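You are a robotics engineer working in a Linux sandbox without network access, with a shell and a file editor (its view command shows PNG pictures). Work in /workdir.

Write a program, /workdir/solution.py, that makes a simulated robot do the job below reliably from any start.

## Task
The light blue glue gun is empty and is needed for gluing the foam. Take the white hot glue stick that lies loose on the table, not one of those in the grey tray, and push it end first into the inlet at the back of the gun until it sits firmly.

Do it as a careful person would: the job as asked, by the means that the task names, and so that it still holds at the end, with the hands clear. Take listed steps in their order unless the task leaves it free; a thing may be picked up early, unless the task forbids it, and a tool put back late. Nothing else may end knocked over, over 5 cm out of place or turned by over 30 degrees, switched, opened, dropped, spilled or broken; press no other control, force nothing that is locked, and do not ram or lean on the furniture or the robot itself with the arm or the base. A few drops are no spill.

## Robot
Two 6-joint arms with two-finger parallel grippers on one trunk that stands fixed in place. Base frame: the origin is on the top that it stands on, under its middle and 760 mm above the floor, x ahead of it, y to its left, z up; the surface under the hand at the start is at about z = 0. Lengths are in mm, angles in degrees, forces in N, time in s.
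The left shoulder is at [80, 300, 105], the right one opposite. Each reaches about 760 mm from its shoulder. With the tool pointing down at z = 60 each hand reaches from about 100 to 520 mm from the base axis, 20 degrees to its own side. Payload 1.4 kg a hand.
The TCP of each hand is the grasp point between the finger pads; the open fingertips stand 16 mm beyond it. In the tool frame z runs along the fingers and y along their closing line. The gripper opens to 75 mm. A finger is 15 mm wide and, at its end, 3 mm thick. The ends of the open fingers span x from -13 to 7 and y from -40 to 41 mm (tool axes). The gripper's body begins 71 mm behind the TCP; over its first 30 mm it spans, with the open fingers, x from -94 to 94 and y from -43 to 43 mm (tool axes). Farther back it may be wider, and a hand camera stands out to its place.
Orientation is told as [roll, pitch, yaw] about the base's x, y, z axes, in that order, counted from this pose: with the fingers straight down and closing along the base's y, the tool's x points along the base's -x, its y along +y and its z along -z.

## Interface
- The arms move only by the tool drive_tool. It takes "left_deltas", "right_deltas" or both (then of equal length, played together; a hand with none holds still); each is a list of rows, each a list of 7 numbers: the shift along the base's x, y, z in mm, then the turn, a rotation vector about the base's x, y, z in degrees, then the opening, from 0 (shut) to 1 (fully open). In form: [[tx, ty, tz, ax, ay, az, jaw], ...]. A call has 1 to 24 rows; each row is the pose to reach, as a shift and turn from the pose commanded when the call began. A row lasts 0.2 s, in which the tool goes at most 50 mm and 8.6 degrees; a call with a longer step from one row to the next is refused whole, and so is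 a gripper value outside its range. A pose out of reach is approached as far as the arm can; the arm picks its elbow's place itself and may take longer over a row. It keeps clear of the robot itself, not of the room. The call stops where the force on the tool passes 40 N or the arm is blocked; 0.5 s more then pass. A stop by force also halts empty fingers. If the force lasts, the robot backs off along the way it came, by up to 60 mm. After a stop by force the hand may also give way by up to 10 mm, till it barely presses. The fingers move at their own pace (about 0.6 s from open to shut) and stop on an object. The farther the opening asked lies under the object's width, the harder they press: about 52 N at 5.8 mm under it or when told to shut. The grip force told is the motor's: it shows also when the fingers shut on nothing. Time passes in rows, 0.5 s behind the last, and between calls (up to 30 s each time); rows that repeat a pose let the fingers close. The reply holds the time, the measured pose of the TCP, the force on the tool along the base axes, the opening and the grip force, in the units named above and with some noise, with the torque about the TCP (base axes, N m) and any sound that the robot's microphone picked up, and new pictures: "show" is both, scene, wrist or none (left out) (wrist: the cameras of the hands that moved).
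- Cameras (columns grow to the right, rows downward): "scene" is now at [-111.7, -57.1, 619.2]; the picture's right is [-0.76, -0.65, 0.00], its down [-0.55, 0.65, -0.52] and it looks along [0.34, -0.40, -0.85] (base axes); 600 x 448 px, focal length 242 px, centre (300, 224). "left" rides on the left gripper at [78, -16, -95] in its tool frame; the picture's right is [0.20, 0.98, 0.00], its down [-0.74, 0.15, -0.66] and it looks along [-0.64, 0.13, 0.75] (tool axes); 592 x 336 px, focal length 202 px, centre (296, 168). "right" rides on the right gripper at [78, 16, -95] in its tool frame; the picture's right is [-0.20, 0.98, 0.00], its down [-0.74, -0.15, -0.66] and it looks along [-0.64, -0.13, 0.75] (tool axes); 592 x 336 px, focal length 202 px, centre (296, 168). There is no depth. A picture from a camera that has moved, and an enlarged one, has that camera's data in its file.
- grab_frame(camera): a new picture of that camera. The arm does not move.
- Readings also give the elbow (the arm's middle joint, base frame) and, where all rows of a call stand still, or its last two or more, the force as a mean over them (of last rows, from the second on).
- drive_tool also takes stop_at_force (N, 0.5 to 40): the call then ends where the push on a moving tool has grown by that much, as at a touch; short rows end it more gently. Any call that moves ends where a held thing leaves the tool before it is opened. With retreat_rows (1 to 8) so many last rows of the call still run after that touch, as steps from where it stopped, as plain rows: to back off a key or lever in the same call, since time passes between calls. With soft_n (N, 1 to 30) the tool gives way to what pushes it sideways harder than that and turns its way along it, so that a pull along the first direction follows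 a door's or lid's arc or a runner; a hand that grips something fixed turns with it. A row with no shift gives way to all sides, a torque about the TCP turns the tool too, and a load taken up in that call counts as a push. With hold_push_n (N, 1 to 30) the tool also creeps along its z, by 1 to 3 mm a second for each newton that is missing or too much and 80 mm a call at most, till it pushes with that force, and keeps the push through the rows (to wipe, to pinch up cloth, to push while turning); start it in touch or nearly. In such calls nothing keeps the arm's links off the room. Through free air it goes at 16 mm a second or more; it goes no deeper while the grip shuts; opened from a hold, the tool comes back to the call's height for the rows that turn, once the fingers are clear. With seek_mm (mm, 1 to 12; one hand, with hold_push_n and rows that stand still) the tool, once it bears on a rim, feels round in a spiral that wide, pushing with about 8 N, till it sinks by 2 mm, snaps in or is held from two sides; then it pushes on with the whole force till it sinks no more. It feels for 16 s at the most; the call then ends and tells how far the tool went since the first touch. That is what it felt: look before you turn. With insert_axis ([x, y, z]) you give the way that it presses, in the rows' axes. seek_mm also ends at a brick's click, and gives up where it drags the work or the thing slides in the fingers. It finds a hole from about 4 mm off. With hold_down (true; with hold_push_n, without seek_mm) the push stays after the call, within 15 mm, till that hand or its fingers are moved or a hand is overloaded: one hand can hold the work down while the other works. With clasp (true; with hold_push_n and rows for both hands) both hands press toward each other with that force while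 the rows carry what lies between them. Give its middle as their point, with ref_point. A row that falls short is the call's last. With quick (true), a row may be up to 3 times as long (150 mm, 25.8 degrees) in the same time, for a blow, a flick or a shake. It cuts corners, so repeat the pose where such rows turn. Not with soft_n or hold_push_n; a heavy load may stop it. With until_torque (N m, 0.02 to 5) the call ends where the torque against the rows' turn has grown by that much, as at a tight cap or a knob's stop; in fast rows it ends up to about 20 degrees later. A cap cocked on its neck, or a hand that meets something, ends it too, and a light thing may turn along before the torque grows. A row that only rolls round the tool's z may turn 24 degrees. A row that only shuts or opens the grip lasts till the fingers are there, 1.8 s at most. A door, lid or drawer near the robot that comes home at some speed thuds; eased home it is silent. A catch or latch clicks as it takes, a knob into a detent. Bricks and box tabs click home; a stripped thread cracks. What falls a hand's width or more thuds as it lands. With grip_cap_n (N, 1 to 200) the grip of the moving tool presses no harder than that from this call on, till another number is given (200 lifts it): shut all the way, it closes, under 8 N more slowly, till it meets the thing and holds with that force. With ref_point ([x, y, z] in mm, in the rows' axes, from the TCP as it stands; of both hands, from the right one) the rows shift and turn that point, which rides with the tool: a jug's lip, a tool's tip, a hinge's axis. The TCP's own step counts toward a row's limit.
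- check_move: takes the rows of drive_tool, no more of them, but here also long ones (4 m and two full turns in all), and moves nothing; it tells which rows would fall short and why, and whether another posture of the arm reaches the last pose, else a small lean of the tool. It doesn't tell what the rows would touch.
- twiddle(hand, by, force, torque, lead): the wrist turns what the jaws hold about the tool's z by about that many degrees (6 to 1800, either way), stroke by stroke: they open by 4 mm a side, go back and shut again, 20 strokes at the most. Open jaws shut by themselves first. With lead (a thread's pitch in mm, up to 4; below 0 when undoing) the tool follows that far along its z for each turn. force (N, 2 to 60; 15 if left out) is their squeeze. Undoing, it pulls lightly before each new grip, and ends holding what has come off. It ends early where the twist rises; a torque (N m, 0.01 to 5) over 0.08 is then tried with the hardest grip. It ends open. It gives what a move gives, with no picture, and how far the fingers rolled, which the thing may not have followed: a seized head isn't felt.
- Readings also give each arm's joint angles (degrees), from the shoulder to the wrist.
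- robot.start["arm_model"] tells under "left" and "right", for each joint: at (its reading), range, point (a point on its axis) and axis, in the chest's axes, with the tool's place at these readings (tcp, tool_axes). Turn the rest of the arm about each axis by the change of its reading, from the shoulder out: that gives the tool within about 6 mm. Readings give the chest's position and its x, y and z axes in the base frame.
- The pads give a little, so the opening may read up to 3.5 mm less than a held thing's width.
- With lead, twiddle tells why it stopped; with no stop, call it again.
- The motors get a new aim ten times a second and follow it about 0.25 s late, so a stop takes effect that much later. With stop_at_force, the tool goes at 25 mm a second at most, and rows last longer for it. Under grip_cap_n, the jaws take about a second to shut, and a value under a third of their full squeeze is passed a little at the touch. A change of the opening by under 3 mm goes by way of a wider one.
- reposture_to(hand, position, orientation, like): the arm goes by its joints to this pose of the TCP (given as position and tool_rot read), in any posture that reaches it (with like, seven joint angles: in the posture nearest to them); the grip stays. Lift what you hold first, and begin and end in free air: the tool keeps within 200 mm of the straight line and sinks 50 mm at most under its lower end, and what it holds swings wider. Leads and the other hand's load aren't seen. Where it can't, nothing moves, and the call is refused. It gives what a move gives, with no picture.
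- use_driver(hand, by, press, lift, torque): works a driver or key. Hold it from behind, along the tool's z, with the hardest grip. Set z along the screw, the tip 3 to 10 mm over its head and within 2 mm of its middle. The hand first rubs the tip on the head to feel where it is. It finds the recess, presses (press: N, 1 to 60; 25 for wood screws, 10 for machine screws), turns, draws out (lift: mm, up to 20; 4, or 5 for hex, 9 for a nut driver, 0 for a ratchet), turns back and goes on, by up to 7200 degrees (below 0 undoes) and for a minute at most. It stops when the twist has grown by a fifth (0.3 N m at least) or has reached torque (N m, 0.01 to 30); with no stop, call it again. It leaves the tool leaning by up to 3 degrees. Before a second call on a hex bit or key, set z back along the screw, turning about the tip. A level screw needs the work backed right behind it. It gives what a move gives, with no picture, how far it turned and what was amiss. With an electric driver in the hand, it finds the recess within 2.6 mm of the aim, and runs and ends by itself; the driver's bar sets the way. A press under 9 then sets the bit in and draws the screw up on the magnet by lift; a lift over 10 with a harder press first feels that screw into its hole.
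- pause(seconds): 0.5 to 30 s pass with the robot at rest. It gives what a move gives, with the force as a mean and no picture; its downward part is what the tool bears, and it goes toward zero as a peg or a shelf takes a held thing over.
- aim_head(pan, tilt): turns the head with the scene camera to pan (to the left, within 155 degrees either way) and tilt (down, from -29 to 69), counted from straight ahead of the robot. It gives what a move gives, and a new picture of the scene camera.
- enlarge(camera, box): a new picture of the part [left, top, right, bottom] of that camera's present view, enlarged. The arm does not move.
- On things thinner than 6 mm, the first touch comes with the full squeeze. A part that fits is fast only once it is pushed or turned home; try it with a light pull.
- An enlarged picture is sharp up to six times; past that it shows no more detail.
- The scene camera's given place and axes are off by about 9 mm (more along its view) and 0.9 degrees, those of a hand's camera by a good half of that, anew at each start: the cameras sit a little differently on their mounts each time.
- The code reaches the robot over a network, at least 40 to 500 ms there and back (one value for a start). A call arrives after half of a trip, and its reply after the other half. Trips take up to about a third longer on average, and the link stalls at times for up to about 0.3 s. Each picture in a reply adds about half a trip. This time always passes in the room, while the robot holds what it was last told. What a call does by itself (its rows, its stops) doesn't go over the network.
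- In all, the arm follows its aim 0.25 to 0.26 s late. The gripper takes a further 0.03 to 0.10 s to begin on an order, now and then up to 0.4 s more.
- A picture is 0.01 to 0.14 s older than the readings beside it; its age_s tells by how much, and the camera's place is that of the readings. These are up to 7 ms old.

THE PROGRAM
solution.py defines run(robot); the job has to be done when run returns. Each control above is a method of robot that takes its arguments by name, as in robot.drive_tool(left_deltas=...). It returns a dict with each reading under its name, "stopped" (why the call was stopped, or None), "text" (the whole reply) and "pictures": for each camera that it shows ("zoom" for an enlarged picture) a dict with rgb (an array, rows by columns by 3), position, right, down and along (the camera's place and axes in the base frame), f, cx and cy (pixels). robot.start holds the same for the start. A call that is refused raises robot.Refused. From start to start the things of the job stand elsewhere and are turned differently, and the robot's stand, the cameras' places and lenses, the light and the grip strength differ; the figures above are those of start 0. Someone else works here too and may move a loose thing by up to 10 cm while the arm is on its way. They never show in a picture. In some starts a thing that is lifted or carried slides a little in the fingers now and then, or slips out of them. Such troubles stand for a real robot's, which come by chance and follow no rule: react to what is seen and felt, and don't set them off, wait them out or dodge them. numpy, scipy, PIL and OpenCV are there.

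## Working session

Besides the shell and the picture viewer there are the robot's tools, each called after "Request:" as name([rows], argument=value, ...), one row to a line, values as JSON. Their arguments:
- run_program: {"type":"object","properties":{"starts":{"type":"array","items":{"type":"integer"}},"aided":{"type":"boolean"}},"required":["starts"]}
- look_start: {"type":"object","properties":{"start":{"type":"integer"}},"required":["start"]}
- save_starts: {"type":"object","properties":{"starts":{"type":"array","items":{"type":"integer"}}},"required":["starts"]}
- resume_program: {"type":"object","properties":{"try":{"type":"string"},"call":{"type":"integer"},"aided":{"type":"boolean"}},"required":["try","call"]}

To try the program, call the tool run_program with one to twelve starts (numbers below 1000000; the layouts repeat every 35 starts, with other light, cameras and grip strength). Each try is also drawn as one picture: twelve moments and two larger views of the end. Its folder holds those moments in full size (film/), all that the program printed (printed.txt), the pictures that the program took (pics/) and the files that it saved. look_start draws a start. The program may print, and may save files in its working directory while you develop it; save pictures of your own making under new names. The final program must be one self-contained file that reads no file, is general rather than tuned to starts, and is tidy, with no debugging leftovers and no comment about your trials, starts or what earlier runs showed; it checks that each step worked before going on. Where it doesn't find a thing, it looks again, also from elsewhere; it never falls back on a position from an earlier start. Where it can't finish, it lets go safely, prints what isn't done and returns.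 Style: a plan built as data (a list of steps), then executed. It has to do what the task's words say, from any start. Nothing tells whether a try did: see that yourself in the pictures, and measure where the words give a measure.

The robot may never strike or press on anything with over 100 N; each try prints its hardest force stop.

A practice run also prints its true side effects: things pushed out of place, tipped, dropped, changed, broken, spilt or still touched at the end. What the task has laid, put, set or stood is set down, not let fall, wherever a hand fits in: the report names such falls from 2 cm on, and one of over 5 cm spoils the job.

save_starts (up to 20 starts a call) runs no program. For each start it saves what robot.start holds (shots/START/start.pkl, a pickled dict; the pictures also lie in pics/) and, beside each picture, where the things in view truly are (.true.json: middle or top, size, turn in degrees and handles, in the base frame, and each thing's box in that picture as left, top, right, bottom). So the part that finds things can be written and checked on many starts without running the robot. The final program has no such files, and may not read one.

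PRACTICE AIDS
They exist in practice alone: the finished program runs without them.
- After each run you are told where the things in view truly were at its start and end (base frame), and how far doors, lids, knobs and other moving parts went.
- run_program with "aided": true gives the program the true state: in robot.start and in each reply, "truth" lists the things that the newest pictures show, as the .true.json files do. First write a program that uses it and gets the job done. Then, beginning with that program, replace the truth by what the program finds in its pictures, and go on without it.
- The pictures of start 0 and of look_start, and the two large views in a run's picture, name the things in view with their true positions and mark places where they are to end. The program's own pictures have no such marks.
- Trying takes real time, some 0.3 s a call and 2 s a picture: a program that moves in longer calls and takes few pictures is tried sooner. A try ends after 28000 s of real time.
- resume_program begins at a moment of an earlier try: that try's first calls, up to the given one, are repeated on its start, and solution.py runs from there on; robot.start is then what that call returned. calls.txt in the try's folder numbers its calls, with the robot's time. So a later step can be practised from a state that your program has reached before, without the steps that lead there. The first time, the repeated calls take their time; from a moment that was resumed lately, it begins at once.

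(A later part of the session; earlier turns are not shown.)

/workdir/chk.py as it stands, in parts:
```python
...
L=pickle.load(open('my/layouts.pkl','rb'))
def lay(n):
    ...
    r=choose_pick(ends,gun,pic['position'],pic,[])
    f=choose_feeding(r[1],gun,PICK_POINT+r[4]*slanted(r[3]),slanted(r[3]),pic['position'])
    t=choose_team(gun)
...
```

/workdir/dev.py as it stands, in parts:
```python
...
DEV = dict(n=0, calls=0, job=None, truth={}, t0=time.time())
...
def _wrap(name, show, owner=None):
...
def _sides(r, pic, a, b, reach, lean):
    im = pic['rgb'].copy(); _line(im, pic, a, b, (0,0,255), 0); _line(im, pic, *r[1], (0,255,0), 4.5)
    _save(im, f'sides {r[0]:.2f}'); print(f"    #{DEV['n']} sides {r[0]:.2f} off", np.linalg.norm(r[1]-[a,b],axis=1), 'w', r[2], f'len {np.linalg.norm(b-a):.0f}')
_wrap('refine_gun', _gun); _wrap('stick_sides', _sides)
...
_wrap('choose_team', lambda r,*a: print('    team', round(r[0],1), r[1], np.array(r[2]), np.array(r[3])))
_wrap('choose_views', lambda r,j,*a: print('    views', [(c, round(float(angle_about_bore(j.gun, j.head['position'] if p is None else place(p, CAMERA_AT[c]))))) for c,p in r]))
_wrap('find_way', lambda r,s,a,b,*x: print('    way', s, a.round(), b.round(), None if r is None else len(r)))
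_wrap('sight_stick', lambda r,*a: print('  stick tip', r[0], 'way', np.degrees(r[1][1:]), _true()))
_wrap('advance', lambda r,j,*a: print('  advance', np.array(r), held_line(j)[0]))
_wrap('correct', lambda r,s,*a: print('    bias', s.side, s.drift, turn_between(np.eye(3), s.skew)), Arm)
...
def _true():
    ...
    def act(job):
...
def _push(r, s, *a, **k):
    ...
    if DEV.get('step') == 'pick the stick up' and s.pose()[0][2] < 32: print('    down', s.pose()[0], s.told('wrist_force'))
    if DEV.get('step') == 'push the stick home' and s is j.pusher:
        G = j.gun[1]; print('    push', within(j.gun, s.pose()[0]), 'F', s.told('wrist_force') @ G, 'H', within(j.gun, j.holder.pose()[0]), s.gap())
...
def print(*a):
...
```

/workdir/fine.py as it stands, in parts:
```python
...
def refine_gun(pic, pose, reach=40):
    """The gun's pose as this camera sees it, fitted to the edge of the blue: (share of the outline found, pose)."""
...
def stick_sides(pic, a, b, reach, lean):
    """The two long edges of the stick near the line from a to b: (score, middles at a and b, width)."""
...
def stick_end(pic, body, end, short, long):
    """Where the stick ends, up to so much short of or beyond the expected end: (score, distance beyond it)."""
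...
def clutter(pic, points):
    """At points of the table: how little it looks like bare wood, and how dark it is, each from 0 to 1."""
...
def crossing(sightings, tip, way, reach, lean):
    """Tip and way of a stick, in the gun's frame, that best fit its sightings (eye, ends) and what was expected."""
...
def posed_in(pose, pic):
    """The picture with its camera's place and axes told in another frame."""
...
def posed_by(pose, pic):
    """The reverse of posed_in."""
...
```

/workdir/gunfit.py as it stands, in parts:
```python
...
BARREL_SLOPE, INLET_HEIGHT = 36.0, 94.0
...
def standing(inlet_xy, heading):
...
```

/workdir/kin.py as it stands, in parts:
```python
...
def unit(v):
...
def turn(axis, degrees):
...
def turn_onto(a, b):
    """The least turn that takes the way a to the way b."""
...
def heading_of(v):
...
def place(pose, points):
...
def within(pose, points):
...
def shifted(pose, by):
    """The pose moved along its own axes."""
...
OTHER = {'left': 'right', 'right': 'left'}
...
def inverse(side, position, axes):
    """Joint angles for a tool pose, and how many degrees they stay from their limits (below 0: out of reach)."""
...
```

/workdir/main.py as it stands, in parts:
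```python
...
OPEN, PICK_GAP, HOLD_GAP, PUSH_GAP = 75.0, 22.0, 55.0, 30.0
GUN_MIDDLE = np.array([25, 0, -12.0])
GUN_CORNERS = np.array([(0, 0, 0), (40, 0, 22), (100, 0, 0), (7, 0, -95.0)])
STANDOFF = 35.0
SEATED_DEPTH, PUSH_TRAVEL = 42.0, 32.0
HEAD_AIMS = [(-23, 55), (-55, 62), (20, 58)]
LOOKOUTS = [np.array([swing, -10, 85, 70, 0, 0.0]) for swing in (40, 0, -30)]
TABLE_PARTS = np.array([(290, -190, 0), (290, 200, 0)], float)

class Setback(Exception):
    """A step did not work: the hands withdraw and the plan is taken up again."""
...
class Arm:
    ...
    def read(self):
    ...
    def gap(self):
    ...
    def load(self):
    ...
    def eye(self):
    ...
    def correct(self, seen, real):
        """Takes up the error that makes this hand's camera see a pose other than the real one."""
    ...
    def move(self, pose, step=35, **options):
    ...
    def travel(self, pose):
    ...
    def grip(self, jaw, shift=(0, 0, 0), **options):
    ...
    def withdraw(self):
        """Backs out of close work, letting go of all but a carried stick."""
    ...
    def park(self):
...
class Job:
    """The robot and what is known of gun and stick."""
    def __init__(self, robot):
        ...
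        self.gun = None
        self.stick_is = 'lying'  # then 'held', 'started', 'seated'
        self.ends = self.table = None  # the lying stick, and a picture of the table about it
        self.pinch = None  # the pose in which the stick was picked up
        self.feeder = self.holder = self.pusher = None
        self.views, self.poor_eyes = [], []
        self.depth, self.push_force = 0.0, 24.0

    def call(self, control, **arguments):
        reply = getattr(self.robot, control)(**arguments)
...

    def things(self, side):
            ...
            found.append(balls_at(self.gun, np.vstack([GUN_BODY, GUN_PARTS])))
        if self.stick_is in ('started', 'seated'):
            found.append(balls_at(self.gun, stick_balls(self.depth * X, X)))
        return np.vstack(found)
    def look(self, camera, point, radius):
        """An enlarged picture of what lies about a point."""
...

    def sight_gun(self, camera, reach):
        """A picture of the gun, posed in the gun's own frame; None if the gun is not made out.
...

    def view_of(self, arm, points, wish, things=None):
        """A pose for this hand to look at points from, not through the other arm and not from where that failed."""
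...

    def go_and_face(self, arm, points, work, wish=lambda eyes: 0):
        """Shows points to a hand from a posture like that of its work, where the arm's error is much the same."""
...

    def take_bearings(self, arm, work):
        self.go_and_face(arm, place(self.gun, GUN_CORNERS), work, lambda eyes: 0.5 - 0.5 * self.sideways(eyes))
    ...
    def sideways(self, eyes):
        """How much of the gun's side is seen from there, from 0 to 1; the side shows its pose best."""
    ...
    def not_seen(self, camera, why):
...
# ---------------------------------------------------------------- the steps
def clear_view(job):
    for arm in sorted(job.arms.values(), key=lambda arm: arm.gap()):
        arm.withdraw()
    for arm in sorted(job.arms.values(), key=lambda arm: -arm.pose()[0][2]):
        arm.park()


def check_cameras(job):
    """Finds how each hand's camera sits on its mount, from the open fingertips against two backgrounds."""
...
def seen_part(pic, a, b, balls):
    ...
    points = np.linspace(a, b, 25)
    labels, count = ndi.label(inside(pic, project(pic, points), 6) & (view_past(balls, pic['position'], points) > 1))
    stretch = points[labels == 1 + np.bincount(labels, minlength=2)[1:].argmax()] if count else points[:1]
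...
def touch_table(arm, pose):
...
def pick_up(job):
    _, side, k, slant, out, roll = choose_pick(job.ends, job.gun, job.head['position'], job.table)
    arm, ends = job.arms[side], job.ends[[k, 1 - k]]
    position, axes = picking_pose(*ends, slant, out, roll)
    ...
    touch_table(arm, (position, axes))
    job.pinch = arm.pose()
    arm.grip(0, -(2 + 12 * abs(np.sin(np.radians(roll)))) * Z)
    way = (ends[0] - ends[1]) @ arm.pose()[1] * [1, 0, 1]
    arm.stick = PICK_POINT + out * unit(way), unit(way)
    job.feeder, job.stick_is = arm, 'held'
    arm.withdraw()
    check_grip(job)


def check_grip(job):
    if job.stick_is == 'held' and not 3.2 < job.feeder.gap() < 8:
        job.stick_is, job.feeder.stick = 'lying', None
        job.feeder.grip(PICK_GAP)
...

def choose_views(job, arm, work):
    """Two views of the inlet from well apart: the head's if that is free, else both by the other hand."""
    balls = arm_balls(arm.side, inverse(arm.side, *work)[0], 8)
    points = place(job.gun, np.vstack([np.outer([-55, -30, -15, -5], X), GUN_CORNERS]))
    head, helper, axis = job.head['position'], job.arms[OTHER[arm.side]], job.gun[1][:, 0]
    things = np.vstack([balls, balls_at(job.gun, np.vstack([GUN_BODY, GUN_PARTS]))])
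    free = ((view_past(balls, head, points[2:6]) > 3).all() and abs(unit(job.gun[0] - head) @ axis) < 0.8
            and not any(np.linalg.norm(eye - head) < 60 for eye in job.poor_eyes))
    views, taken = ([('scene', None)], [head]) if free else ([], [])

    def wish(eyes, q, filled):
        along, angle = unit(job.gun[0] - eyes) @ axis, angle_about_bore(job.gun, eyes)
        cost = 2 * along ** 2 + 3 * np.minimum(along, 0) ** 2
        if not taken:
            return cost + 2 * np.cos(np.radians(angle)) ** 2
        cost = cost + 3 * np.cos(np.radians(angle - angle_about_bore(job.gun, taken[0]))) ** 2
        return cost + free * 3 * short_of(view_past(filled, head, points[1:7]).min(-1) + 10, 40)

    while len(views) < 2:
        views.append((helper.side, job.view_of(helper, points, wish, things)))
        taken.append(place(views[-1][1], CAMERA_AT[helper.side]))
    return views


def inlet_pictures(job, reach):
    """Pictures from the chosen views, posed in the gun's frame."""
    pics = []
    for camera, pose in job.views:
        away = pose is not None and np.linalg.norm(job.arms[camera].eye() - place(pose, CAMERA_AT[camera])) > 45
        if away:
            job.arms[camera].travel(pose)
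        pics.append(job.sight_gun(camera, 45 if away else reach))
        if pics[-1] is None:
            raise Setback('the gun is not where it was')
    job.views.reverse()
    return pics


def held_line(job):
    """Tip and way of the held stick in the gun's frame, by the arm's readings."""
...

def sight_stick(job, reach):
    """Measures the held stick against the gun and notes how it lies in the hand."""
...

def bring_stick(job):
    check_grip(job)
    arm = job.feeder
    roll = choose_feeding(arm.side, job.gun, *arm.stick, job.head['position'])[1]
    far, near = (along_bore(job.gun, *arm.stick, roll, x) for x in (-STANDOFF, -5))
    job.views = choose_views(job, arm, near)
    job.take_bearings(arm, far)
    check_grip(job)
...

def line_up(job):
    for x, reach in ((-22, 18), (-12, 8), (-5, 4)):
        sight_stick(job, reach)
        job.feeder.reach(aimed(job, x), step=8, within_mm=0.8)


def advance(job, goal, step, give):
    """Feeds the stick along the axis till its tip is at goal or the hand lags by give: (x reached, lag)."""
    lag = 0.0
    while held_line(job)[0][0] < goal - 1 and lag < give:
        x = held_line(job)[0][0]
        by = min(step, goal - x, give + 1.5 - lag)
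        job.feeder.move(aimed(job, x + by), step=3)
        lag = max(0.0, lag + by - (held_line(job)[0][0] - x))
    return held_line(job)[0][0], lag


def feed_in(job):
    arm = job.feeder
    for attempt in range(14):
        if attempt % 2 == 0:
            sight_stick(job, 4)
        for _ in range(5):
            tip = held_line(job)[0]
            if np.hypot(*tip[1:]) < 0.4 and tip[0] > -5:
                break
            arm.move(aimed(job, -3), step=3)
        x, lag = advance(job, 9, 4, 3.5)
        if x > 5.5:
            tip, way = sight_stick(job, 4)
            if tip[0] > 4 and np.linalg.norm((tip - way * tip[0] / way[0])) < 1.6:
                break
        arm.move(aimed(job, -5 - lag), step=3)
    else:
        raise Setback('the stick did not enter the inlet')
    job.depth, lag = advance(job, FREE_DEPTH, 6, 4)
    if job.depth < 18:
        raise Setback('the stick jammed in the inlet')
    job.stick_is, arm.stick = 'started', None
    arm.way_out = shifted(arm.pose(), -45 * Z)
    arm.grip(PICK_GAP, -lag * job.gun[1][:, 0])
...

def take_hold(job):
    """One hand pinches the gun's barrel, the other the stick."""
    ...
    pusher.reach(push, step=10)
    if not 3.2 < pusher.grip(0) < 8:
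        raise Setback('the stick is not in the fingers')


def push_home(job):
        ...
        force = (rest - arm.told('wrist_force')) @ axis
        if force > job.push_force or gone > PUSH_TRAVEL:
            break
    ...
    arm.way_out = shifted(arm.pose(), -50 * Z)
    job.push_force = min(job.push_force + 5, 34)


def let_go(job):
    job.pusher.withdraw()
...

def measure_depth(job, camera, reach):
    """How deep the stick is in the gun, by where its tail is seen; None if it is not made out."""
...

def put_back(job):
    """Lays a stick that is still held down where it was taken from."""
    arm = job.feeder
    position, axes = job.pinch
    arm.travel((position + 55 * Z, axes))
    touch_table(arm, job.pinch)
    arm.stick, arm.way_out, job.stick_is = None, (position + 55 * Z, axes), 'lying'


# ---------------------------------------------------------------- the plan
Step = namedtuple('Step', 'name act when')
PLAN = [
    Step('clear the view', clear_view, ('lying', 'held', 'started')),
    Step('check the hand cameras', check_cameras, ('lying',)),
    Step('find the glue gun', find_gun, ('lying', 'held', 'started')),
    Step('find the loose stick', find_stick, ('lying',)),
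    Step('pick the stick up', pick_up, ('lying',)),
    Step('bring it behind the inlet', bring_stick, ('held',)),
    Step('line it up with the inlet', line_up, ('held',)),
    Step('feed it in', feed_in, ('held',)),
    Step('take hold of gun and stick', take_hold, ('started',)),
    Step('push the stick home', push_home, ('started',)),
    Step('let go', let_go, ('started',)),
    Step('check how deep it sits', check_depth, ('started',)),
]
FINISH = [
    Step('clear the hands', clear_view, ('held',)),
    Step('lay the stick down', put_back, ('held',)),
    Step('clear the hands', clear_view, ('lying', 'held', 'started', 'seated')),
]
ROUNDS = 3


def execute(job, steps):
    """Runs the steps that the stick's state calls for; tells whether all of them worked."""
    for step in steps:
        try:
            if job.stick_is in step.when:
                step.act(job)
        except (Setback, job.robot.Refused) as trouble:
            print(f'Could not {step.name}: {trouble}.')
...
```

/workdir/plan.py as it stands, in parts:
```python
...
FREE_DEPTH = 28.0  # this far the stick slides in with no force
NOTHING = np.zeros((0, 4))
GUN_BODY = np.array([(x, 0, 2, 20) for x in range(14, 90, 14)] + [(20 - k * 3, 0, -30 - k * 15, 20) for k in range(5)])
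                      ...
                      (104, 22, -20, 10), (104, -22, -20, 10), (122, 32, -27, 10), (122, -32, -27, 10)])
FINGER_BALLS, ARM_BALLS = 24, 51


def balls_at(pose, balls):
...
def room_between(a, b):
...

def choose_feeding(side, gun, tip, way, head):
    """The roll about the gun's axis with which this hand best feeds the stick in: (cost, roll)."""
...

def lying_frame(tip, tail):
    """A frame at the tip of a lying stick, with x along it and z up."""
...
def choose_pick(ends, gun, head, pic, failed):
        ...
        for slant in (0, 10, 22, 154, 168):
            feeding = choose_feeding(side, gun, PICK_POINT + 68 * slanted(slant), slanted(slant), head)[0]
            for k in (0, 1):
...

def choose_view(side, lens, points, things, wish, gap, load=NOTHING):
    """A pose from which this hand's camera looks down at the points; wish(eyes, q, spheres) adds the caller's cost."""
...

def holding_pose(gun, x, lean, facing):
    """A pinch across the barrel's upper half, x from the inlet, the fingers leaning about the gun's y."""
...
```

View /workdir/my/m.png

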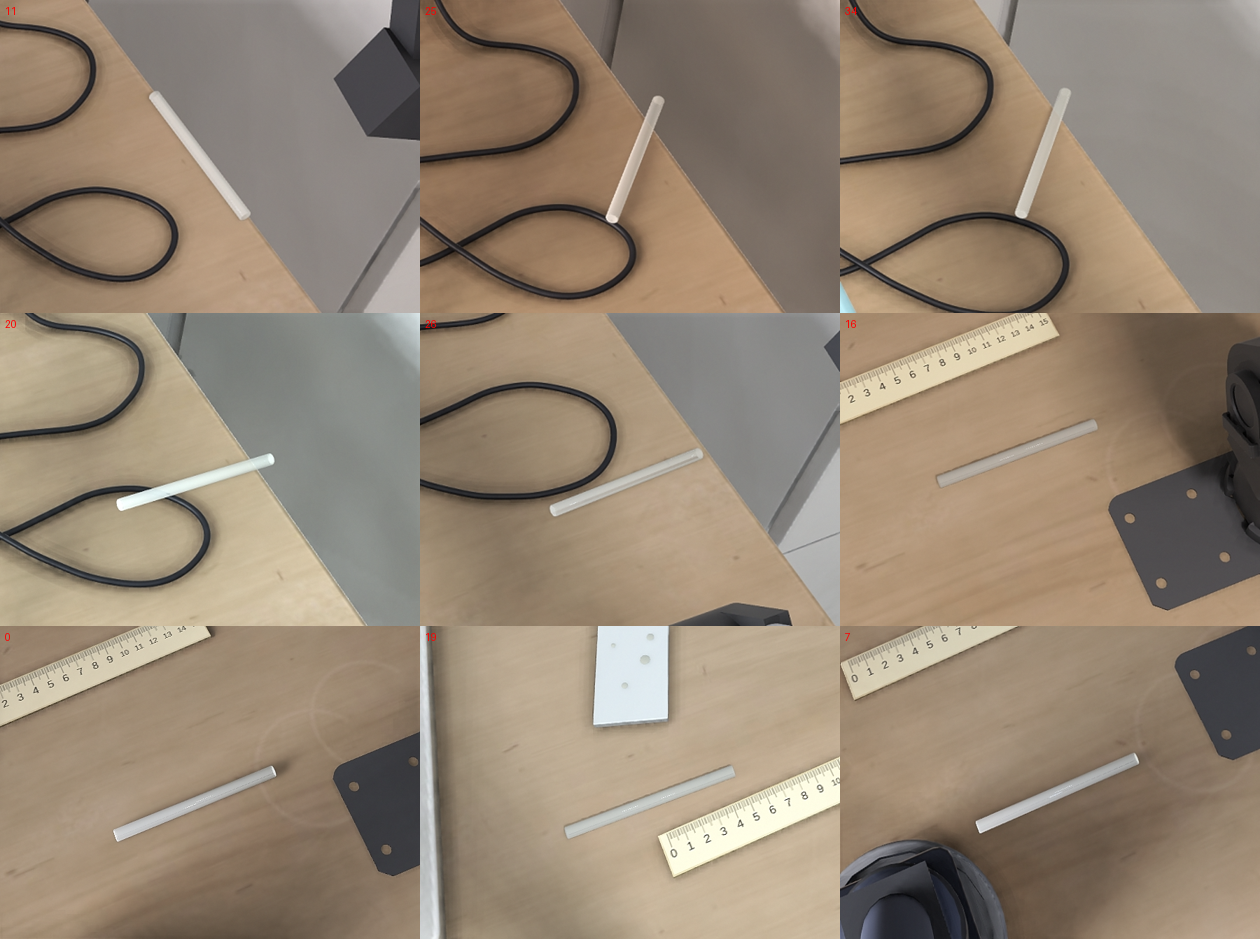

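```bash
cd /workdir && python3 - <<'E'
s=open('main.py').read()
def between(a,b,new):
    global s
    i=s.index(a); j=s.index(b,i) if b else len(s)
    s=s[:i]+new+s[j:]
def rep(a,b):
    global s
    assert s.count(a)==1,(a,s.count(a)); s=s.replace(a,b)

between("        self.stick_is = 'lying'  # then","    def call(", '''        self.stick_is = 'lying'
        self.ends = self.table = None  # the lying stick, and a picture of the table about it
        self.pinch = None  # the readings with which the stick was picked up
        self.feeder = self.holder = self.pusher = None
        self.views, self.poor_eyes, self.picks = [], [], []
        self.depth, self.feeds, self.pushes = 0.0, 0, 0

''')
rep("        if self.stick_is in ('started', 'seated'):\n","        if self.stick_is in IN_GUN:\n")
rep("TABLE_PARTS = ","IN_HAND, IN_GUN = ('held', 'askew'), ('started', 'unchecked', 'seated')  # states of the stick, besides 'lying'\nSEARCH = [(0, 0), (0, 0), (0, 0.8), (0, -0.8), (0.8, 0), (-0.8, 0)]  # aims at the inlet, try by try\nTABLE_PARTS = ")
between("    def sight_gun(","    def view_of(", '''    def sight_gun(self, camera, reach, still=False):
        """A picture of the gun, posed in the gun's own frame; None if the gun is not made out.

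        What a camera sees that has stood still sets the gun's place; what a moved hand sees sets that arm's error."""
        pic = self.look(camera, place(self.gun, GUN_MIDDLE), 80 + 0.7 * reach)
        share, seen = refine_gun(pic, self.gun, reach)
        if share < 0.55:
            return None
        if camera in self.arms and not still:
            self.arms[camera].correct(seen, self.gun)
        else:
            self.gun = standing(on_plane(pic, project(pic, seen[0]), INLET_HEIGHT), heading_of(seen[1][:, 0]))
        return posed_in(seen, pic)

    def backdrop(self, eyes, points):
        """How much of what lies behind the points, as seen from each eye, is not bare wood."""
        way = points - eyes[:, None]
        behind = points - way * points[:, 2:] / np.minimum(way[..., 2:], -1)
        return np.maximum(clutter(self.head, behind)[0], ~inside(self.head, project(self.head, behind))).mean(-1)

''')
between("def clear_view(","def check_cameras(", '''def clear_view(job):
    for arm in sorted(job.arms.values(), key=lambda arm: arm.gap()):
        arm.withdraw()
    for arm in sorted(job.arms.values(), key=lambda arm: -arm.pose()[0][2]):
        arm.park()


''')
rep("(view_past(balls, pic['position'], points) > 1))","(view_past(balls, pic['position'], points) > -2))")
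rep('''    _, side, k, slant, out, roll = choose_pick(job.ends, job.gun, job.head['position'], job.table)
''','''    job.picks.append(choose_pick(job.ends, job.gun, job.head['position'], job.table, job.picks)[1:])
    side, k, slant, out, roll = job.picks[-1]
''')
rep("    job.pinch = arm.pose()\n","    job.pinch = arm.read()\n")
rep("    job.feeder, job.stick_is = arm, 'held'\n","    job.feeder, job.stick_is, job.feeds, job.poor_eyes = arm, 'held', 0, []\n")
rep("    if job.stick_is == 'held' and not 3.2","    if not 3.2")
between("def choose_views(","def held_line(", '''def choose_views(job, arm, work):
    """Two views of the inlet from well apart: the head's if that is free, else both by the other hand."""
    balls = arm_balls(arm.side, inverse(arm.side, *work)[0], 8)
    points = place(job.gun, np.vstack([np.outer([-50, -35, -20, -8], X), GUN_CORNERS]))
    head, helper, axis = job.head['position'], job.arms[OTHER[arm.side]], job.gun[1][:, 0]
    things = np.vstack([balls, balls_at(job.gun, np.vstack([GUN_BODY, GUN_PARTS]))])
    free = ((view_past(balls, head, points[1:6]) > [-1, 2, 2, 2, 2]).all() and abs(unit(job.gun[0] - head) @ axis) < 0.8
            and not any(np.linalg.norm(eye - head) < 60 for eye in job.poor_eyes))
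    views, taken = ([('scene', None)], [head]) if free else ([], [])

    def wish(eyes, q, filled):
        along, angle = unit(job.gun[0] - eyes) @ axis, angle_about_bore(job.gun, eyes)
        cost = 2 * along ** 2 + 3 * np.minimum(along, 0) ** 2 + job.backdrop(eyes, points[:4])
        if not taken:
            return cost + 2 * np.cos(np.radians(angle)) ** 2
        cost = cost + 4 * np.cos(np.radians(angle - angle_about_bore(job.gun, taken[0]))) ** 2
        return cost + free * 3 * short_of(view_past(filled, head, points[1:7]).min(-1) + 10, 40)

    while len(views) < 2:
        views.append((helper.side, job.view_of(helper, points, wish, things)))
        taken.append(place(views[-1][1], CAMERA_AT[helper.side]))
    return views if free else views[::-1]


def inlet_pictures(job):
    """Pictures from the chosen views, posed in the gun's frame; the other hand is left in the last of them."""
    pics = []
    for camera, pose in job.views:
        away = pose is not None and np.linalg.norm(job.arms[camera].eye() - place(pose, CAMERA_AT[camera])) > 45
        if away:
            job.arms[camera].travel(pose)
        pics.append(job.sight_gun(camera, 45 if away else 15))
        if pics[-1] is None:
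            raise job.not_seen(camera, 'the gun is not where it was')
    return pics


''')
between("def sight_stick(","def bring_stick(", '''def sight_stick(job, reach, lean):
    """Measures the held stick against the gun and notes how it lies in the hand."""
    check_grip(job)
    arm, pics = job.feeder, inlet_pictures(job)
    tip, way = held_line(job)
    out = np.linalg.norm(arm.stick[0] - PICK_POINT)
    line = np.array([tip - max(3 + reach / 2, tip[0] + 5) * way, tip - (out - 14) * way])
    fingers = balls_at((within(job.gun, arm.pose()[0]), job.gun[1].T @ arm.pose()[1]), hand_balls(arm.side, 6))
    sightings = []
    for pic in pics:
        part = seen_part(pic, *line, fingers)
        score, ends, width = stick_sides(pic, *part, reach, lean) if part else (0, None, 0)
        if score < 0.45 or abs(width - 2 * STICK_R) > 1.6:
            job.poor_eyes.append(place(job.gun, pic['position']))
            raise Setback('the stick was not seen at the inlet')
        sightings.append((pic['position'], ends))
    tip, way = crossing(sightings, tip, way, reach, lean / 2)
    if tip[0] < -9:
        score, beyond = max(stick_end(pic, tip - 30 * way, tip, reach + 4, min(reach + 4, -tip[0] - 7)) for pic in pics)
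        tip = tip + way * beyond * (score > 0.45)
    pose = arm.pose()
    arm.stick = within(pose, place(job.gun, tip)), job.gun[1] @ way @ pose[1]
    return tip, way


def aimed(job, x):
    """The feeding hand's pose that puts the stick on the gun's axis with its tip at x."""
    tip, way = job.feeder.stick
    axes = job.feeder.pose()[1]
    axes = turn_onto(axes @ way, job.gun[1][:, 0]) @ axes
    return place(job.gun, x * X) - axes @ tip, axes


''')
rep('''    check_grip(job)
    arm = job.feeder
    roll =''','''    check_grip(job)
    arm, job.feeds = job.feeder, job.feeds + 1
    if job.feeds > 3:
        job.stick_is = 'askew'
        raise Setback('it has to be taken anew')
    roll =''')
between("def line_up(","def take_hold(", '''def line_up(job):
    for x, reach, lean in ((-22, 18, 12), (-14, 8, 8), (-8, 5, 4)):
        sight_stick(job, reach, lean)
        job.feeder.reach(aimed(job, x), step=8, within_mm=1)


def creep(job, aim, goal, step):
    """Feeds the stick along the axis, at an aim across it, till its tip is at goal or it is held up: (x, lag).

    The other hand's camera watches the gun, which slides away if the stick meets the rim."""
    arm, lag, waited = job.feeder, 0.0, 0
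    tip = held_line(job)[0]
    for _ in range(40):
        waited = waited + 1 if -2.5 < tip[0] < 4 and np.hypot(*(tip[1:] - aim)) > 0.5 and waited < 3 else 0
        wanted = tip[0] + (0.2 if waited else min(step, goal + 1 - tip[0]))
        position, axes = arm.pose()
        if not arm.move((position + job.gun[1] @ ([wanted, *aim] - tip), axes), step=3):
            raise Setback('the feeding hand was stopped')
        if wanted > 1 and not waited:
            job.sight_gun(OTHER[arm.side], 0, still=True)
        tip = held_line(job)[0]
        lag = max(0.0, lag + wanted - tip[0]) * (wanted > -1)
        if tip[0] > goal or lag > 2 + step:
            break
    return tip[0], lag


def feed_in(job):
    arm = job.feeder
    for aim in SEARCH:
        sight_stick(job, 4, 3)
        x, lag = creep(job, aim, 9, 1.5)
        if x > 7.5:
            break
        for _ in range(4):
            if held_line(job)[0][0] > -7:
                arm.move(aimed(job, -9), step=4)
    else:
        job.poor_eyes.append(job.arms[OTHER[arm.side]].eye())
        raise Setback('the stick did not enter the inlet')
    job.depth, lag = creep(job, held_line(job)[0][1:], FREE_DEPTH - 2, 4)
    if job.depth < 18:
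        raise Setback('the stick jammed in the inlet')
    job.stick_is, arm.stick = 'started', None
    arm.way_out = shifted(arm.pose(), -45 * Z)
    arm.grip(PICK_GAP, -lag * job.gun[1][:, 0])
    arm.withdraw()


''')
rep('''    if not 3.2 < pusher.grip(0) < 8:
''','''    if not 3.2 < pusher.grip(0) < 8:
        job.stick_is = 'unchecked'
''')
rep("        if force > job.push_force or","        if force > min(PUSH_FORCE + 5 * job.pushes, 34) or")
rep("    job.push_force = min(job.push_force + 5, 34)\n","    job.stick_is, job.pushes = 'unchecked', job.pushes + 1\n")
rep("SEATED_DEPTH, PUSH_TRAVEL = 42.0, 32.0","SEATED_DEPTH, PUSH_TRAVEL, PUSH_FORCE = 42.0, 36.0, 24.0")
between("def measure_depth(","def put_back(", '''def measure_depth(pic):
    """Whether a picture posed in the gun's frame shows the stick in the inlet, and how deep; None where it can't tell."""
    score, line, _ = stick_sides(pic, -12 * X, -50 * X, 3, 6)
    if score < 0.55 or abs(unit(pic['position'] + 50 * X) @ X) > 0.72:
        return score >= 0.55, None
    tail, beyond = stick_end(pic, line[0], line[1] + 16 * unit(line[1] - line[0]), 14, 16)
    return True, STICK_LEN - 66 - beyond if tail > 0.42 else None


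def side_views(job):
    """Pictures of gun and stick from one place after another: the head's, then those of the hands."""
    yield job.sight_gun('scene', 25)
    points = place(job.gun, np.vstack([np.outer([-70, -58, -40], X), GUN_CORNERS]))

    def wish(eyes, q, balls):
        return 6 * (unit(points[1] - eyes) @ job.gun[1][:, 0]) ** 2 - 3 * job.sideways(eyes) + 3 * job.backdrop(eyes, points[:3])

    for arm in 2 * list(job.arms.values()):
        arm.travel(job.view_of(arm, points, wish))
        pic = job.sight_gun(arm.side, 45)
        job.poor_eyes.append(arm.eye())
        arm.park()
        yield pic


def check_depth(job):
    """The stick is seated if it is seen at its full depth, or if harder pushes bring it no deeper."""
    found, job.poor_eyes = [], []
    for pic in side_views(job):
        found += [] if pic is None else [measure_depth(pic)]
        if found and found[-1][1] is not None:
            break
    if not found:
        raise Setback('the gun is not where it was')
    if not any(seen for seen, _ in found):
        job.stick_is, job.pushes = 'lying', 0
        raise Setback('the stick is not in the gun')
    depth = found[-1][1]
    job.depth = SEATED_DEPTH - 4 if depth is None else depth
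    if not job.pushes or job.depth < SEATED_DEPTH - (1.5, 4, 6)[min(job.pushes, 3) - 1]:
        job.stick_is = 'started'
        raise Setback('it is not seen at its full depth')
    job.stick_is = 'seated'


''')
between("def put_back(",None, '''def put_back(job):
    """Lays the held stick down where it was taken from."""
    check_grip(job)
    arm, (position, axes) = job.feeder, job.pinch
    arm.travel((position + 55 * Z, axes))
    touch_table(arm, (position - 8 * Z, axes))
    arm.stick, arm.way_out, job.stick_is = None, (position + 55 * Z, axes), 'lying'
    arm.park()


# ---------------------------------------------------------------- the plan
Step = namedtuple('Step', 'name act when')  # when: the states of the stick that call for the step
UNDONE = ('lying', 'held', 'askew', 'started', 'unchecked')
PLAN = [
    Step('clear the view', clear_view, UNDONE),
    Step('lay the stick down', put_back, ('askew',)),
    Step('check the hand cameras', check_cameras, ('lying',)),
    Step('find the glue gun', find_gun, UNDONE),
    Step('check the stick in the gun', check_depth, ('unchecked',)),
    Step('find the loose stick', find_stick, ('lying',)),
    Step('pick the stick up', pick_up, ('lying',)),
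    Step('bring the stick behind the inlet', bring_stick, ('held',)),
    Step('line it up with the inlet', line_up, ('held',)),
    Step('feed it in', feed_in, ('held',)),
    Step('take hold of gun and stick', take_hold, ('started',)),
    Step('push the stick home', push_home, ('started',)),
    Step('let go', clear_view, ('unchecked',)),
    Step('check that it sits firmly', check_depth, ('unchecked',)),
]
FINISH = [
    Step('clear the hands', clear_view, UNDONE),
    Step('lay the stick down', put_back, IN_HAND),
]
ROUNDS = 8


def execute(job, steps):
    """Runs the steps that the stick's state calls for, up to the first that fails."""
    for step in steps:
        try:
            if job.stick_is in step.when:
                step.act(job)
        except (Setback, job.robot.Refused) as trouble:
            print(f'Could not {step.name}: {trouble}.')
            return


def run(robot):
    job = Job(robot)
    for _ in range(ROUNDS):
        execute(job, PLAN)
    for step in FINISH:
        execute(job, [step])
    if job.stick_is == 'seated':
        print('Done: the stick sits firmly in the gun.')
    elif job.stick_is in IN_GUN:
        print('Not done: the stick is in the inlet, but it was not seen pushed home.')
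    else:
        print('Not done: the stick is not in the gun.')
''')
between("def let_go(","def measure_depth(","")
open('main.py','w').write(s)

d=open('dev.py').read()
d=d.replace("_wrap('advance', lambda r,j,*a: print('  advance', np.array(r), held_line(j)[0]))","_wrap('creep', lambda r,j,*a: print('  creep', np.array(r), held_line(j)[0], _true()))")
d=d.replace("'w', r[2], f'len","f'w {r[2]:.1f}', f'len")
d=d.replace("    if DEV.get('step') == 'push the","    if DEV.get('step') == 'feed it in' and s is j.feeder and s.stick is not None: print('    tip', held_line(j)[0], 'gun', j.gun[0][:2])\n    if DEV.get('step') == 'push the")
open('dev.py','w').write(d)
E
cat > chk2.py <<'E'
from chk import *
class R:
    def __init__(s,n): s.start=pickle.load(open(f'shots/{n}/start.pkl','rb'))
for n in (map(int,sys.argv[1:]) if sys.argv[1:] else range(35)):
    gun,ends,d=lay(n); pic=d['wide']; job=Job(R(n)); job.gun=gun; job.head=d['scene']
    _,side,k,slant,out,roll=choose_pick(ends,gun,pic['position'],pic,[])
    arm=job.arms[side]; arm.stick=PICK_POINT+out*slanted(slant),slanted(slant)
    roll=choose_feeding(side,gun,*arm.stick,pic['position'])[1]; near=along_bore(gun,*arm.stick,roll,-5)
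    views=choose_views(job,arm,near); txt=''
    hb=balls_at(near,hand_balls(side,6))
    for c,p in views:
        P=job.head if p is None else posed_by(p,job.arms[c].lens); e=P['position']
        part=seen_part(P,place(gun,-10*X),place(gun,(-5-out+14)*X),hb)
        txt+=' | %s ang %4d along %5.2f d %3d len %2d bd %.1f el %d'%(c[0],angle_about_bore(gun,e),unit(gun[0]-e)@gun[1][:,0],np.linalg.norm(e-gun[0]),np.linalg.norm(part[0]-part[1]) if part else 0,job.backdrop(e[None],place(gun,np.outer([-50,-35,-20,-8],X)))[0],np.degrees(np.arcsin(unit(e-gun[0])[2])))
    print('%2d'%n,int(L[n]['yaw']),side[0],slant,int(roll),txt)
E
ls shots | wc -l; python3 chk2.py
```

```text
35
 0 68 l 0 -75  | s ang   42 along  0.43 d 666 len 41 bd 0.0 el 52 | r ang  -47 along  0.94 d 166 len 42 bd 0.0 el 47
 1 62 l 0 -75  | s ang   43 along  0.48 d 662 len 39 bd 0.0 el 53 | r ang  -34 along  0.96 d 206 len 39 bd 0.0 el 47
 2 -126 r 10 -15  | s ang  -36 along  0.32 d 660 len 54 bd 0.0 el 53 | l ang  -63 along  0.45 d 254 len 54 bd 0.0 el 36
 3 82 r 10 -75  | s ang   44 along  0.40 d 697 len 49 bd 0.0 el 49 | l ang  -23 along  0.01 d 201 len 49 bd 0.0 el 48
 4 73 r 22 -65  | s ang   45 along  0.39 d 701 len 48 bd 0.1 el 49 | l ang  -18 along -0.02 d 252 len 48 bd 0.0 el 49
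 5 -89 r 0 15  | s ang  -53 along  0.73 d 697 len 38 bd 0.0 el 49 | l ang   51 along  0.90 d 254 len 42 bd 0.0 el 48
 6 84 l 0 -75  | s ang   38 along  0.40 d 650 len 49 bd 0.2 el 54 | r ang  -32 along  0.84 d 164 len 49 bd 0.0 el 59
 7 73 l 0 -20  | r ang  -43 along  0.96 d 165 len 34 bd 0.0 el 47 | r ang -122 along  1.00 d 167 len 48 bd 0.0 el 34
 8 -113 r 10 -10  | s ang  -40 along  0.41 d 658 len 49 bd 0.2 el 53 | l ang  -62 along  0.43 d 254 len 49 bd 0.0 el 36
 9 178 r 22 -30  | s ang  -13 along  0.09 d 635 len 49 bd 0.0 el 56 | l ang  -64 along  0.50 d 254 len 49 bd 0.0 el 36
10 -116 r 0 -10  | s ang  -40 along  0.37 d 673 len 49 bd 0.2 el 51 | l ang  -61 along  0.40 d 254 len 49 bd 0.0 el 36
11 175 r 0 -30  | s ang  -15 along -0.03 d 697 len 48 bd 0.0 el 49 | l ang  -69 along  0.63 d 254 len 48 bd 0.0 el 36
12 55 l 0 -85  | s ang   45 along  0.63 d 656 len 44 bd 0.5 el 53 | r ang  -36 along  0.77 d 164 len 49 bd 0.0 el 59
13 10 l 0 -85  | r ang   19 along  0.59 d 162 len 49 bd 0.3 el 74 | r ang  -70 along  0.63 d 166 len 49 bd 0.0 el 35
14 -107 r 0 0  | s ang  -51 along  0.55 d 712 len 48 bd 0.2 el 48 | l ang   33 along  0.96 d 254 len  0 bd 0.0 el 48
15 -94 r 0 0  | s ang  -51 along  0.62 d 702 len 49 bd 0.5 el 48 | l ang   56 along  0.85 d 203 len 49 bd 0.0 el 47
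16 63 r 22 -40  | l ang   -2 along -0.08 d 311 len 54 bd 0.0 el 49 | l ang   50 along  0.16 d 314 len 54 bd 0.0 el 36
17 53 l 0 -90  | s ang   49 along  0.60 d 688 len 52 bd 0.0 el 50 | r ang  -32 along  0.84 d 163 len 55 bd 0.0 el 59
18 64 l 0 -80  | s ang   43 along  0.47 d 670 len 42 bd 0.0 el 52 | r ang  -30 along  0.97 d 206 len 39 bd 0.0 el 48
19 10 l 0 -85  | r ang   -2 along  0.79 d 162 len 49 bd 0.0 el 73 | r ang  -70 along  0.63 d 166 len 49 bd 0.0 el 35
20 -179 r 22 -35  | s ang  -11 along -0.04 d 692 len 43 bd 0.0 el 50 | l ang  -66 along  0.53 d 254 len 43 bd 0.0 el 36
21 90 l 0 5  | s ang   35 along  0.41 d 629 len 49 bd 0.2 el 57 | r ang   77 along  0.81 d 206 len 42 bd 0.0 el 35
22 178 r 10 -30  | s ang  -12 along -0.00 d 674 len 54 bd 0.0 el 51 | l ang  -64 along  0.50 d 254 len 54 bd 0.0 el 36
23 -177 r 22 -30  | s ang  -15 along -0.06 d 711 len 48 bd 0.0 el 48 | l ang  -66 along  0.55 d 254 len 48 bd 0.0 el 36
24 71 l 0 -85  | s ang   46 along  0.48 d 692 len 49 bd 0.0 el 49 | r ang  -21 along  0.89 d 164 len 49 bd 0.0 el 59
25 178 r 0 -35  | s ang  -11 along -0.09 d 719 len 42 bd 0.0 el 47 | l ang  -65 along  0.49 d 254 len 42 bd 0.0 el 35
26 182 r 22 -30  | s ang  -16 along  0.06 d 655 len 43 bd 0.0 el 53 | l ang  -66 along  0.55 d 254 len 43 bd 0.0 el 36
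27 -134 r 10 -20  | s ang  -30 along  0.17 d 675 len 49 bd 0.1 el 51 | l ang  -66 along  0.54 d 254 len 49 bd 0.0 el 36
28 -97 r 0 -5  | s ang  -46 along  0.58 d 665 len 48 bd 0.2 el 52 | l ang   46 along  0.94 d 254 len 12 bd 0.0 el 48
29 58 l 0 -80  | s ang   44 along  0.53 d 660 len 46 bd 0.0 el 53 | r ang  -31 along  0.86 d 164 len 48 bd 0.0 el 59
30 -93 r 10 5  | s ang  -49 along  0.67 d 674 len 49 bd 0.0 el 51 | l ang   49 along  0.92 d 254 len 40 bd 0.0 el 48
31 93 l 0 5  | s ang   35 along  0.38 d 633 len 49 bd 0.0 el 56 | r ang   76 along  0.79 d 206 len 40 bd 0.0 el 35
32 -90 r 10 0  | s ang  -41 along  0.69 d 629 len 46 bd 0.1 el 57 | l ang   56 along  0.82 d 203 len 49 bd 0.0 el 47
33 83 r 22 -20  | s ang   38 along  0.23 d 707 len 55 bd 0.0 el 48 | l ang  -15 along -0.05 d 251 len 55 bd 0.0 el 48
34 -168 r 0 -25  | s ang  -19 along  0.07 d 664 len 42 bd 0.0 el 52 | l ang  -64 along  0.49 d 254 len 42 bd 0.0 el 36
```

```bash
cd /workdir && python3 - <<'E'
def edit(f):
    global s,fn
    fn=f; s=open(f).read()
def save(): open(fn,'w').write(s)
def between(a,b,new):
    global s
    i=s.index(a); j=s.index(b,i) if b else len(s)
    s=s[:i]+new+s[j:]
def rep(a,b):
    global s
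    assert s.count(a)==1,(a,s.count(a)); s=s.replace(a,b)
edit('plan.py')
between("def choose_feeding(","def lying_frame(",'''def rate_feeding(side, gun, tip, way, head):
    """For each of the rolls about the gun's axis, the cost for this hand to feed the stick in."""
    far, near, deep = (along_bore(gun, tip, way, FEED_ROLLS, x) for x in (-STANDOFF, -5, FREE_DEPTH))
    cost, filled = pose_cost(side, [far, near, deep, shifted(deep, -45 * Z)], 8, balls_at(gun, GUN_BODY[2:]))
    sight = view_past(filled[1], head, place(gun, [[-35, 0, 0], [-15, 0, 0], [5, 0, 0], [40, 0, 0]]))
    return cost + 0.3 * np.clip(1 - sight / 10, 0, 1.5).mean(-1) + 0.3 * (FEED_ROLLS / 90) ** 2


''')
rep("NOTHING = ","STANDOFF = 35.0  # the tip is first brought this far behind the inlet\nFEED_ROLLS = np.arange(-110, 111, 10.0)\nNOTHING = ")
rep("choose_feeding(side, gun, PICK_POINT + 68 * slanted(slant), slanted(slant), head)[0]","rate_feeding(side, gun, PICK_POINT + 68 * slanted(slant), slanted(slant), head).min()")
between("def choose_view(","def holding_pose(",'''def viewpoints(side, lens, points, gap, load):
    """Reachable poses from which this hand's camera looks down at the points, each with a cost."""
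    bearing, height, roll, distance, raised, aside = np.random.default_rng(0).uniform(
        [0, 28, 0, 160, 10, -25], [360, 85, 360, 440, 28, 25], (24000, 6)).T
    aim = turn(Z, bearing) @ turn(Y, 90 + height) @ turn(Z, roll)
    axes, eyes = aim @ turn(X, aside) @ turn(Y, raised), points.mean(0) - aim[..., 2] * distance[:, None]
    position = eyes - axes @ CAMERA_AT[side]
    q, margin = inverse(side, position, axes)
    position, axes, eyes, distance, q, margin = (v[margin > 3] for v in (position, axes, eyes, distance, q, margin))
    balls, local = arm_balls(side, q, gap, load), (points - position[:, None]) @ axes
    uv = project(lens, local)
    border = np.minimum(uv, lens['rgb'].shape[1::-1] - uv).min(-1)
    own = np.vstack([hand_balls(side, gap)[:-2], load])
    past_hand = view_past(own, CAMERA_AT[side], local.reshape(-1, 3)).reshape(border.shape)
    cost = (short_of(margin, 10) + 5 * short_of(room_around(balls, NOTHING, 40), 40) + distance / 600
            + (2 * short_of(np.maximum(border, 0), 35) + short_of(np.maximum(past_hand + 4, 0), 12)).mean(-1))
    return Viewpoints(*(v[cost < cost.min(initial=99) + 1.5] for v in (cost, position, axes, eyes, q, balls)))


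''')
rep("FINGER_BALLS, ARM_BALLS = 24, 51\n","FINGER_BALLS, ARM_BALLS = 24, 51\nViewpoints = namedtuple('Viewpoints', 'cost position axes eyes q balls')\n")
save()
edit('main.py')
rep("STANDOFF = 35.0\n","")
between("    def view_of(","    def take_bearings(",'''    def viewpoints(self, arm, points):
        """Poses for this hand to look at points from; those near a view that has failed cost more."""
        views = viewpoints(arm.side, arm.lens, points, max(arm.jaw, 8), arm.load())
        if not len(views.cost):
            raise Setback(f'the {arm.side} hand cannot look there')
        return views._replace(cost=views.cost + self.tried(views.eyes))

    def tried(self, eyes):
        return sum(3 * short_of(np.linalg.norm(eyes - eye, axis=-1) + 20, 150) for eye in self.poor_eyes)

    def face(self, arm, points, wish):
        """Shows points to a hand's camera; wish(viewpoints) adds the caller's cost."""
        views = self.viewpoints(arm, points)
        best = np.argmin(views.cost + obstructed(views, points, self.things(arm.side)) + wish(views))
        arm.travel((views.position[best], views.axes[best]))

    def face_work(self, arm, points, work, wish=lambda eyes: 0):
        """Shows points to a hand from a posture like that of its work, where the arm's error is much the same."""
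        wanted = inverse(arm.side, *work)[0]
        self.face(arm, points, lambda views: wish(views.eyes) + views.eyes[:, 2] / 800
                  + (((views.q - wanted) / [50, 50, 50, 70, 80, 140]) ** 2).sum(-1))

''')
s=s.replace("go_and_face","face_work")
between("def choose_views(","def inlet_pictures(",'''def choose_feeding(job):
    """The feeding hand's roll about the gun's axis, and two views of the inlet from well apart.

    The first view is the head's or, like the second, one of the other hand."""
    arm, helper, head = job.feeder, job.arms[OTHER[job.feeder.side]], job.head['position']
    points = place(job.gun, np.vstack([np.outer([-50, -35, -20, -8], X), GUN_CORNERS]))
    views = job.viewpoints(helper, points)
    eyes = np.vstack([head, views.eyes])
    along, angle = unit(points[2] - eyes) @ job.gun[1][:, 0], np.radians(angle_about_bore(job.gun, eyes))
    cost = np.append(job.tried(head) - 0.3, views.cost) + job.backdrop(eyes, points[:4])
    cost += 0.6 * along ** 2 / (1.05 - along ** 2) + 3 * np.minimum(along, 0) ** 2
    hides_head = 3 * short_of(view_past(views.balls, head, points[1:7]).min(-1) + 10, 40)
    feeding, best = rate_feeding(arm.side, job.gun, *arm.stick, head), []
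    for k in np.nonzero(feeding < feeding.min() + 1)[0]:
        balls = arm_balls(arm.side, inverse(arm.side, *along_bore(job.gun, *arm.stick, FEED_ROLLS[k], -8))[0], 8)
        things = np.vstack([balls, balls_at(job.gun, np.vstack([GUN_BODY, GUN_PARTS]))])
        each = cost + np.append(hidden(balls, head, points), obstructed(views, points, things))
        second = 1 + np.argsort(each[1:])[:300]
        first = np.append(0, second)
        pair = each[first, None] + each[second] + 1 / (np.sin(angle[first, None] - angle[second]) ** 2 + 0.05)
        pair[0] += hides_head[second - 1]
        i, j = np.unravel_index(pair.argmin(), pair.shape)
        best.append((pair[i, j] + 1.5 * feeding[k], FEED_ROLLS[k], first[i], second[j]))
    _, roll, *chosen = min(best)
    return roll, [(helper.side, (views.position[k - 1], views.axes[k - 1])) if k else ('scene', None) for k in chosen]


''')
between("    roll = choose_feeding(arm.side","    job.take_bearings(arm, far)",'''    roll, job.views = choose_feeding(job)
    far = along_bore(job.gun, *arm.stick, roll, -STANDOFF)
''')
between("    def wish(eyes, q, balls):\n        return 6","        pic = job.sight_gun(arm.side, 45)",'''    def wish(views):
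        along = unit(points[1] - views.eyes) @ job.gun[1][:, 0]
        return 6 * along ** 2 - 3 * job.sideways(views.eyes) + 3 * job.backdrop(views.eyes, points[:3])

    for arm in 2 * list(job.arms.values()):
        job.face(arm, points, wish)
''')
save()
edit('plan.py')
rep("def holding_pose(",'''def hidden(balls, eyes, points):
    """A cost for the points that lie behind the spheres, as seen from each eye."""
    return 3 * np.mean([short_of(np.maximum(view_past(balls, eyes.reshape(-1, 3), p) + 5, 0), 16) for p in points], 0)


def obstructed(views, points, things):
    """The cost of viewpoints for coming near things, or for looking through the other arm."""
    return 5 * short_of(room_between(views.balls, things), 40) + hidden(things[:ARM_BALLS], views.eyes, points)


def holding_pose(''')
save()
edit('dev.py')
between("_wrap('choose_views'","_wrap('find_way'","_wrap('choose_feeding', lambda r,j: print('    views', r[0], [(c, round(float(angle_about_bore(j.gun, e))), round(float(unit(j.gun[0]-e) @ j.gun[1][:,0]),2)) for c,p in r[1] for e in [j.head['position'] if p is None else place(p, CAMERA_AT[c])]]))\n")
save()
edit('chk2.py')
between("    roll=choose_feeding","    hb=","    job.feeder=arm; t0=time.time(); roll,views=choose_feeding(job); near=along_bore(gun,*arm.stick,roll,-5); txt='%.1fs'%(time.time()-t0)\n")
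save()
edit('chk.py')
rep("f=choose_feeding(r[1],gun,PICK_POINT+r[4]*slanted(r[3]),slanted(r[3]),pic['position'])","f=rate_feeding(r[1],gun,PICK_POINT+r[4]*slanted(r[3]),slanted(r[3]),pic['position']); f=f.min(),FEED_ROLLS[f.argmin()]")
save()
E
cat > ed.py <<'E'
class Ed:
    def __init__(s,f): s.f=f; s.s=open(f).read()
    def __enter__(s): return s
    def __exit__(s,t,*a):
        if t is None: open(s.f,'w').write(s.s)
    def between(s,a,b,new):
        assert s.s.count(a)==1,(a,s.s.count(a))
        i=s.s.index(a); j=s.s.index(b,i) if b else len(s.s); s.s=s.s[:i]+new+s.s[j:]
    def rep(s,a,b):
        assert s.s.count(a)==1,(a,s.s.count(a)); s.s=s.s.replace(a,b)
E
python3 chk2.py 0 1 2 3 5 6 7 8 9 11 12 13 14 15 16 17 19 21 27 28 33
```

```text
 0 68 l 0 -70 1.9s | s ang   42 along  0.43 d 666 len 34 bd 0.0 el 52 | r ang  -19 along  0.65 d 281 len 42 bd 0.0 el 74
 1 62 l 0 -30 1.5s | r ang  -34 along  0.58 d 200 len 43 bd 0.0 el 62 | r ang   19 along  0.07 d 175 len 43 bd 0.0 el 53
 2 -126 r 0 -20 3.1s | s ang  -36 along  0.32 d 660 len 54 bd 0.0 el 53 | l ang  -79 along  0.56 d 246 len 54 bd 0.0 el 26
 3 82 r 10 -80 0.6s | s ang   44 along  0.40 d 697 len 49 bd 0.0 el 49 | l ang  -35 along  0.02 d 212 len 49 bd 0.0 el 42
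 5 -89 r 0 10 0.7s | s ang  -53 along  0.73 d 697 len 42 bd 0.0 el 49 | l ang   63 along  0.88 d 278 len 44 bd 0.0 el 43
 6 84 l 0 -80 2.8s | s ang   38 along  0.40 d 650 len 49 bd 0.2 el 54 | r ang  -49 along  0.73 d 235 len 49 bd 0.0 el 52
 7 73 l 0 -20 0.7s | r ang  -18 along  0.61 d 193 len 48 bd 0.0 el 75 | r ang  -66 along  0.59 d 193 len 48 bd 0.0 el 37
 8 -113 r 0 -20 4.2s | s ang  -40 along  0.41 d 658 len 49 bd 0.2 el 53 | l ang  -84 along  0.65 d 259 len 49 bd 0.0 el 26
 9 178 r 10 -10 2.1s | s ang  -13 along  0.09 d 635 len 49 bd 0.0 el 56 | l ang  -71 along  0.32 d 223 len 49 bd 0.0 el 25
11 175 r 0 -10 1.4s | s ang  -15 along -0.03 d 697 len 48 bd 0.0 el 49 | l ang  -69 along  0.29 d 222 len 48 bd 0.0 el 26
12 55 l 0 -80 3.0s | r ang  -36 along  0.34 d 193 len 49 bd 0.0 el 54 | r ang   36 along  0.29 d 265 len 49 bd 0.0 el 52
13 10 l 0 -80 1.4s | r ang   23 along  0.44 d 220 len 49 bd 0.0 el 67 | r ang  -63 along  0.36 d 210 len 49 bd 0.0 el 33
14 -107 r 0 0 1.2s | s ang  -51 along  0.55 d 712 len 48 bd 0.2 el 48 | l ang  -93 along  0.82 d 319 len 48 bd 0.0 el 27
15 -94 r 0 0 2.3s | s ang  -51 along  0.62 d 702 len 49 bd 0.5 el 48 | l ang  -93 along  0.83 d 320 len 49 bd 0.0 el 27
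16 63 r 22 -40 0.6s | l ang    7 along -0.00 d 232 len 54 bd 0.0 el 53 | l ang   72 along  0.37 d 315 len 54 bd 0.0 el 26
17 53 l 0 -80 2.7s | r ang  -35 along  0.32 d 192 len 55 bd 0.0 el 54 | r ang   30 along  0.38 d 242 len 55 bd 0.0 el 59
19 10 l 0 -80 0.6s | r ang   -5 along  0.54 d 187 len 49 bd 0.0 el 84 | r ang  -71 along  0.49 d 198 len 49 bd 0.0 el 30
21 90 l 0 10 3.5s | r ang   22 along  0.33 d 189 len 49 bd 0.3 el 64 | r ang   76 along  0.55 d 284 len 49 bd 0.0 el 28
27 -134 r 0 -40 4.0s | s ang  -30 along  0.17 d 675 len 49 bd 0.1 el 51 | l ang  -85 along  0.67 d 244 len 49 bd 0.0 el 26
28 -97 r 0 0 3.1s | s ang  -46 along  0.58 d 665 len 48 bd 0.2 el 52 | l ang   68 along  0.84 d 251 len 48 bd 0.0 el 40
33 83 r 22 -20 0.9s | s ang   38 along  0.23 d 707 len 55 bd 0.0 el 48 | l ang  -32 along -0.28 d 263 len 55 bd 0.0 el 29
```

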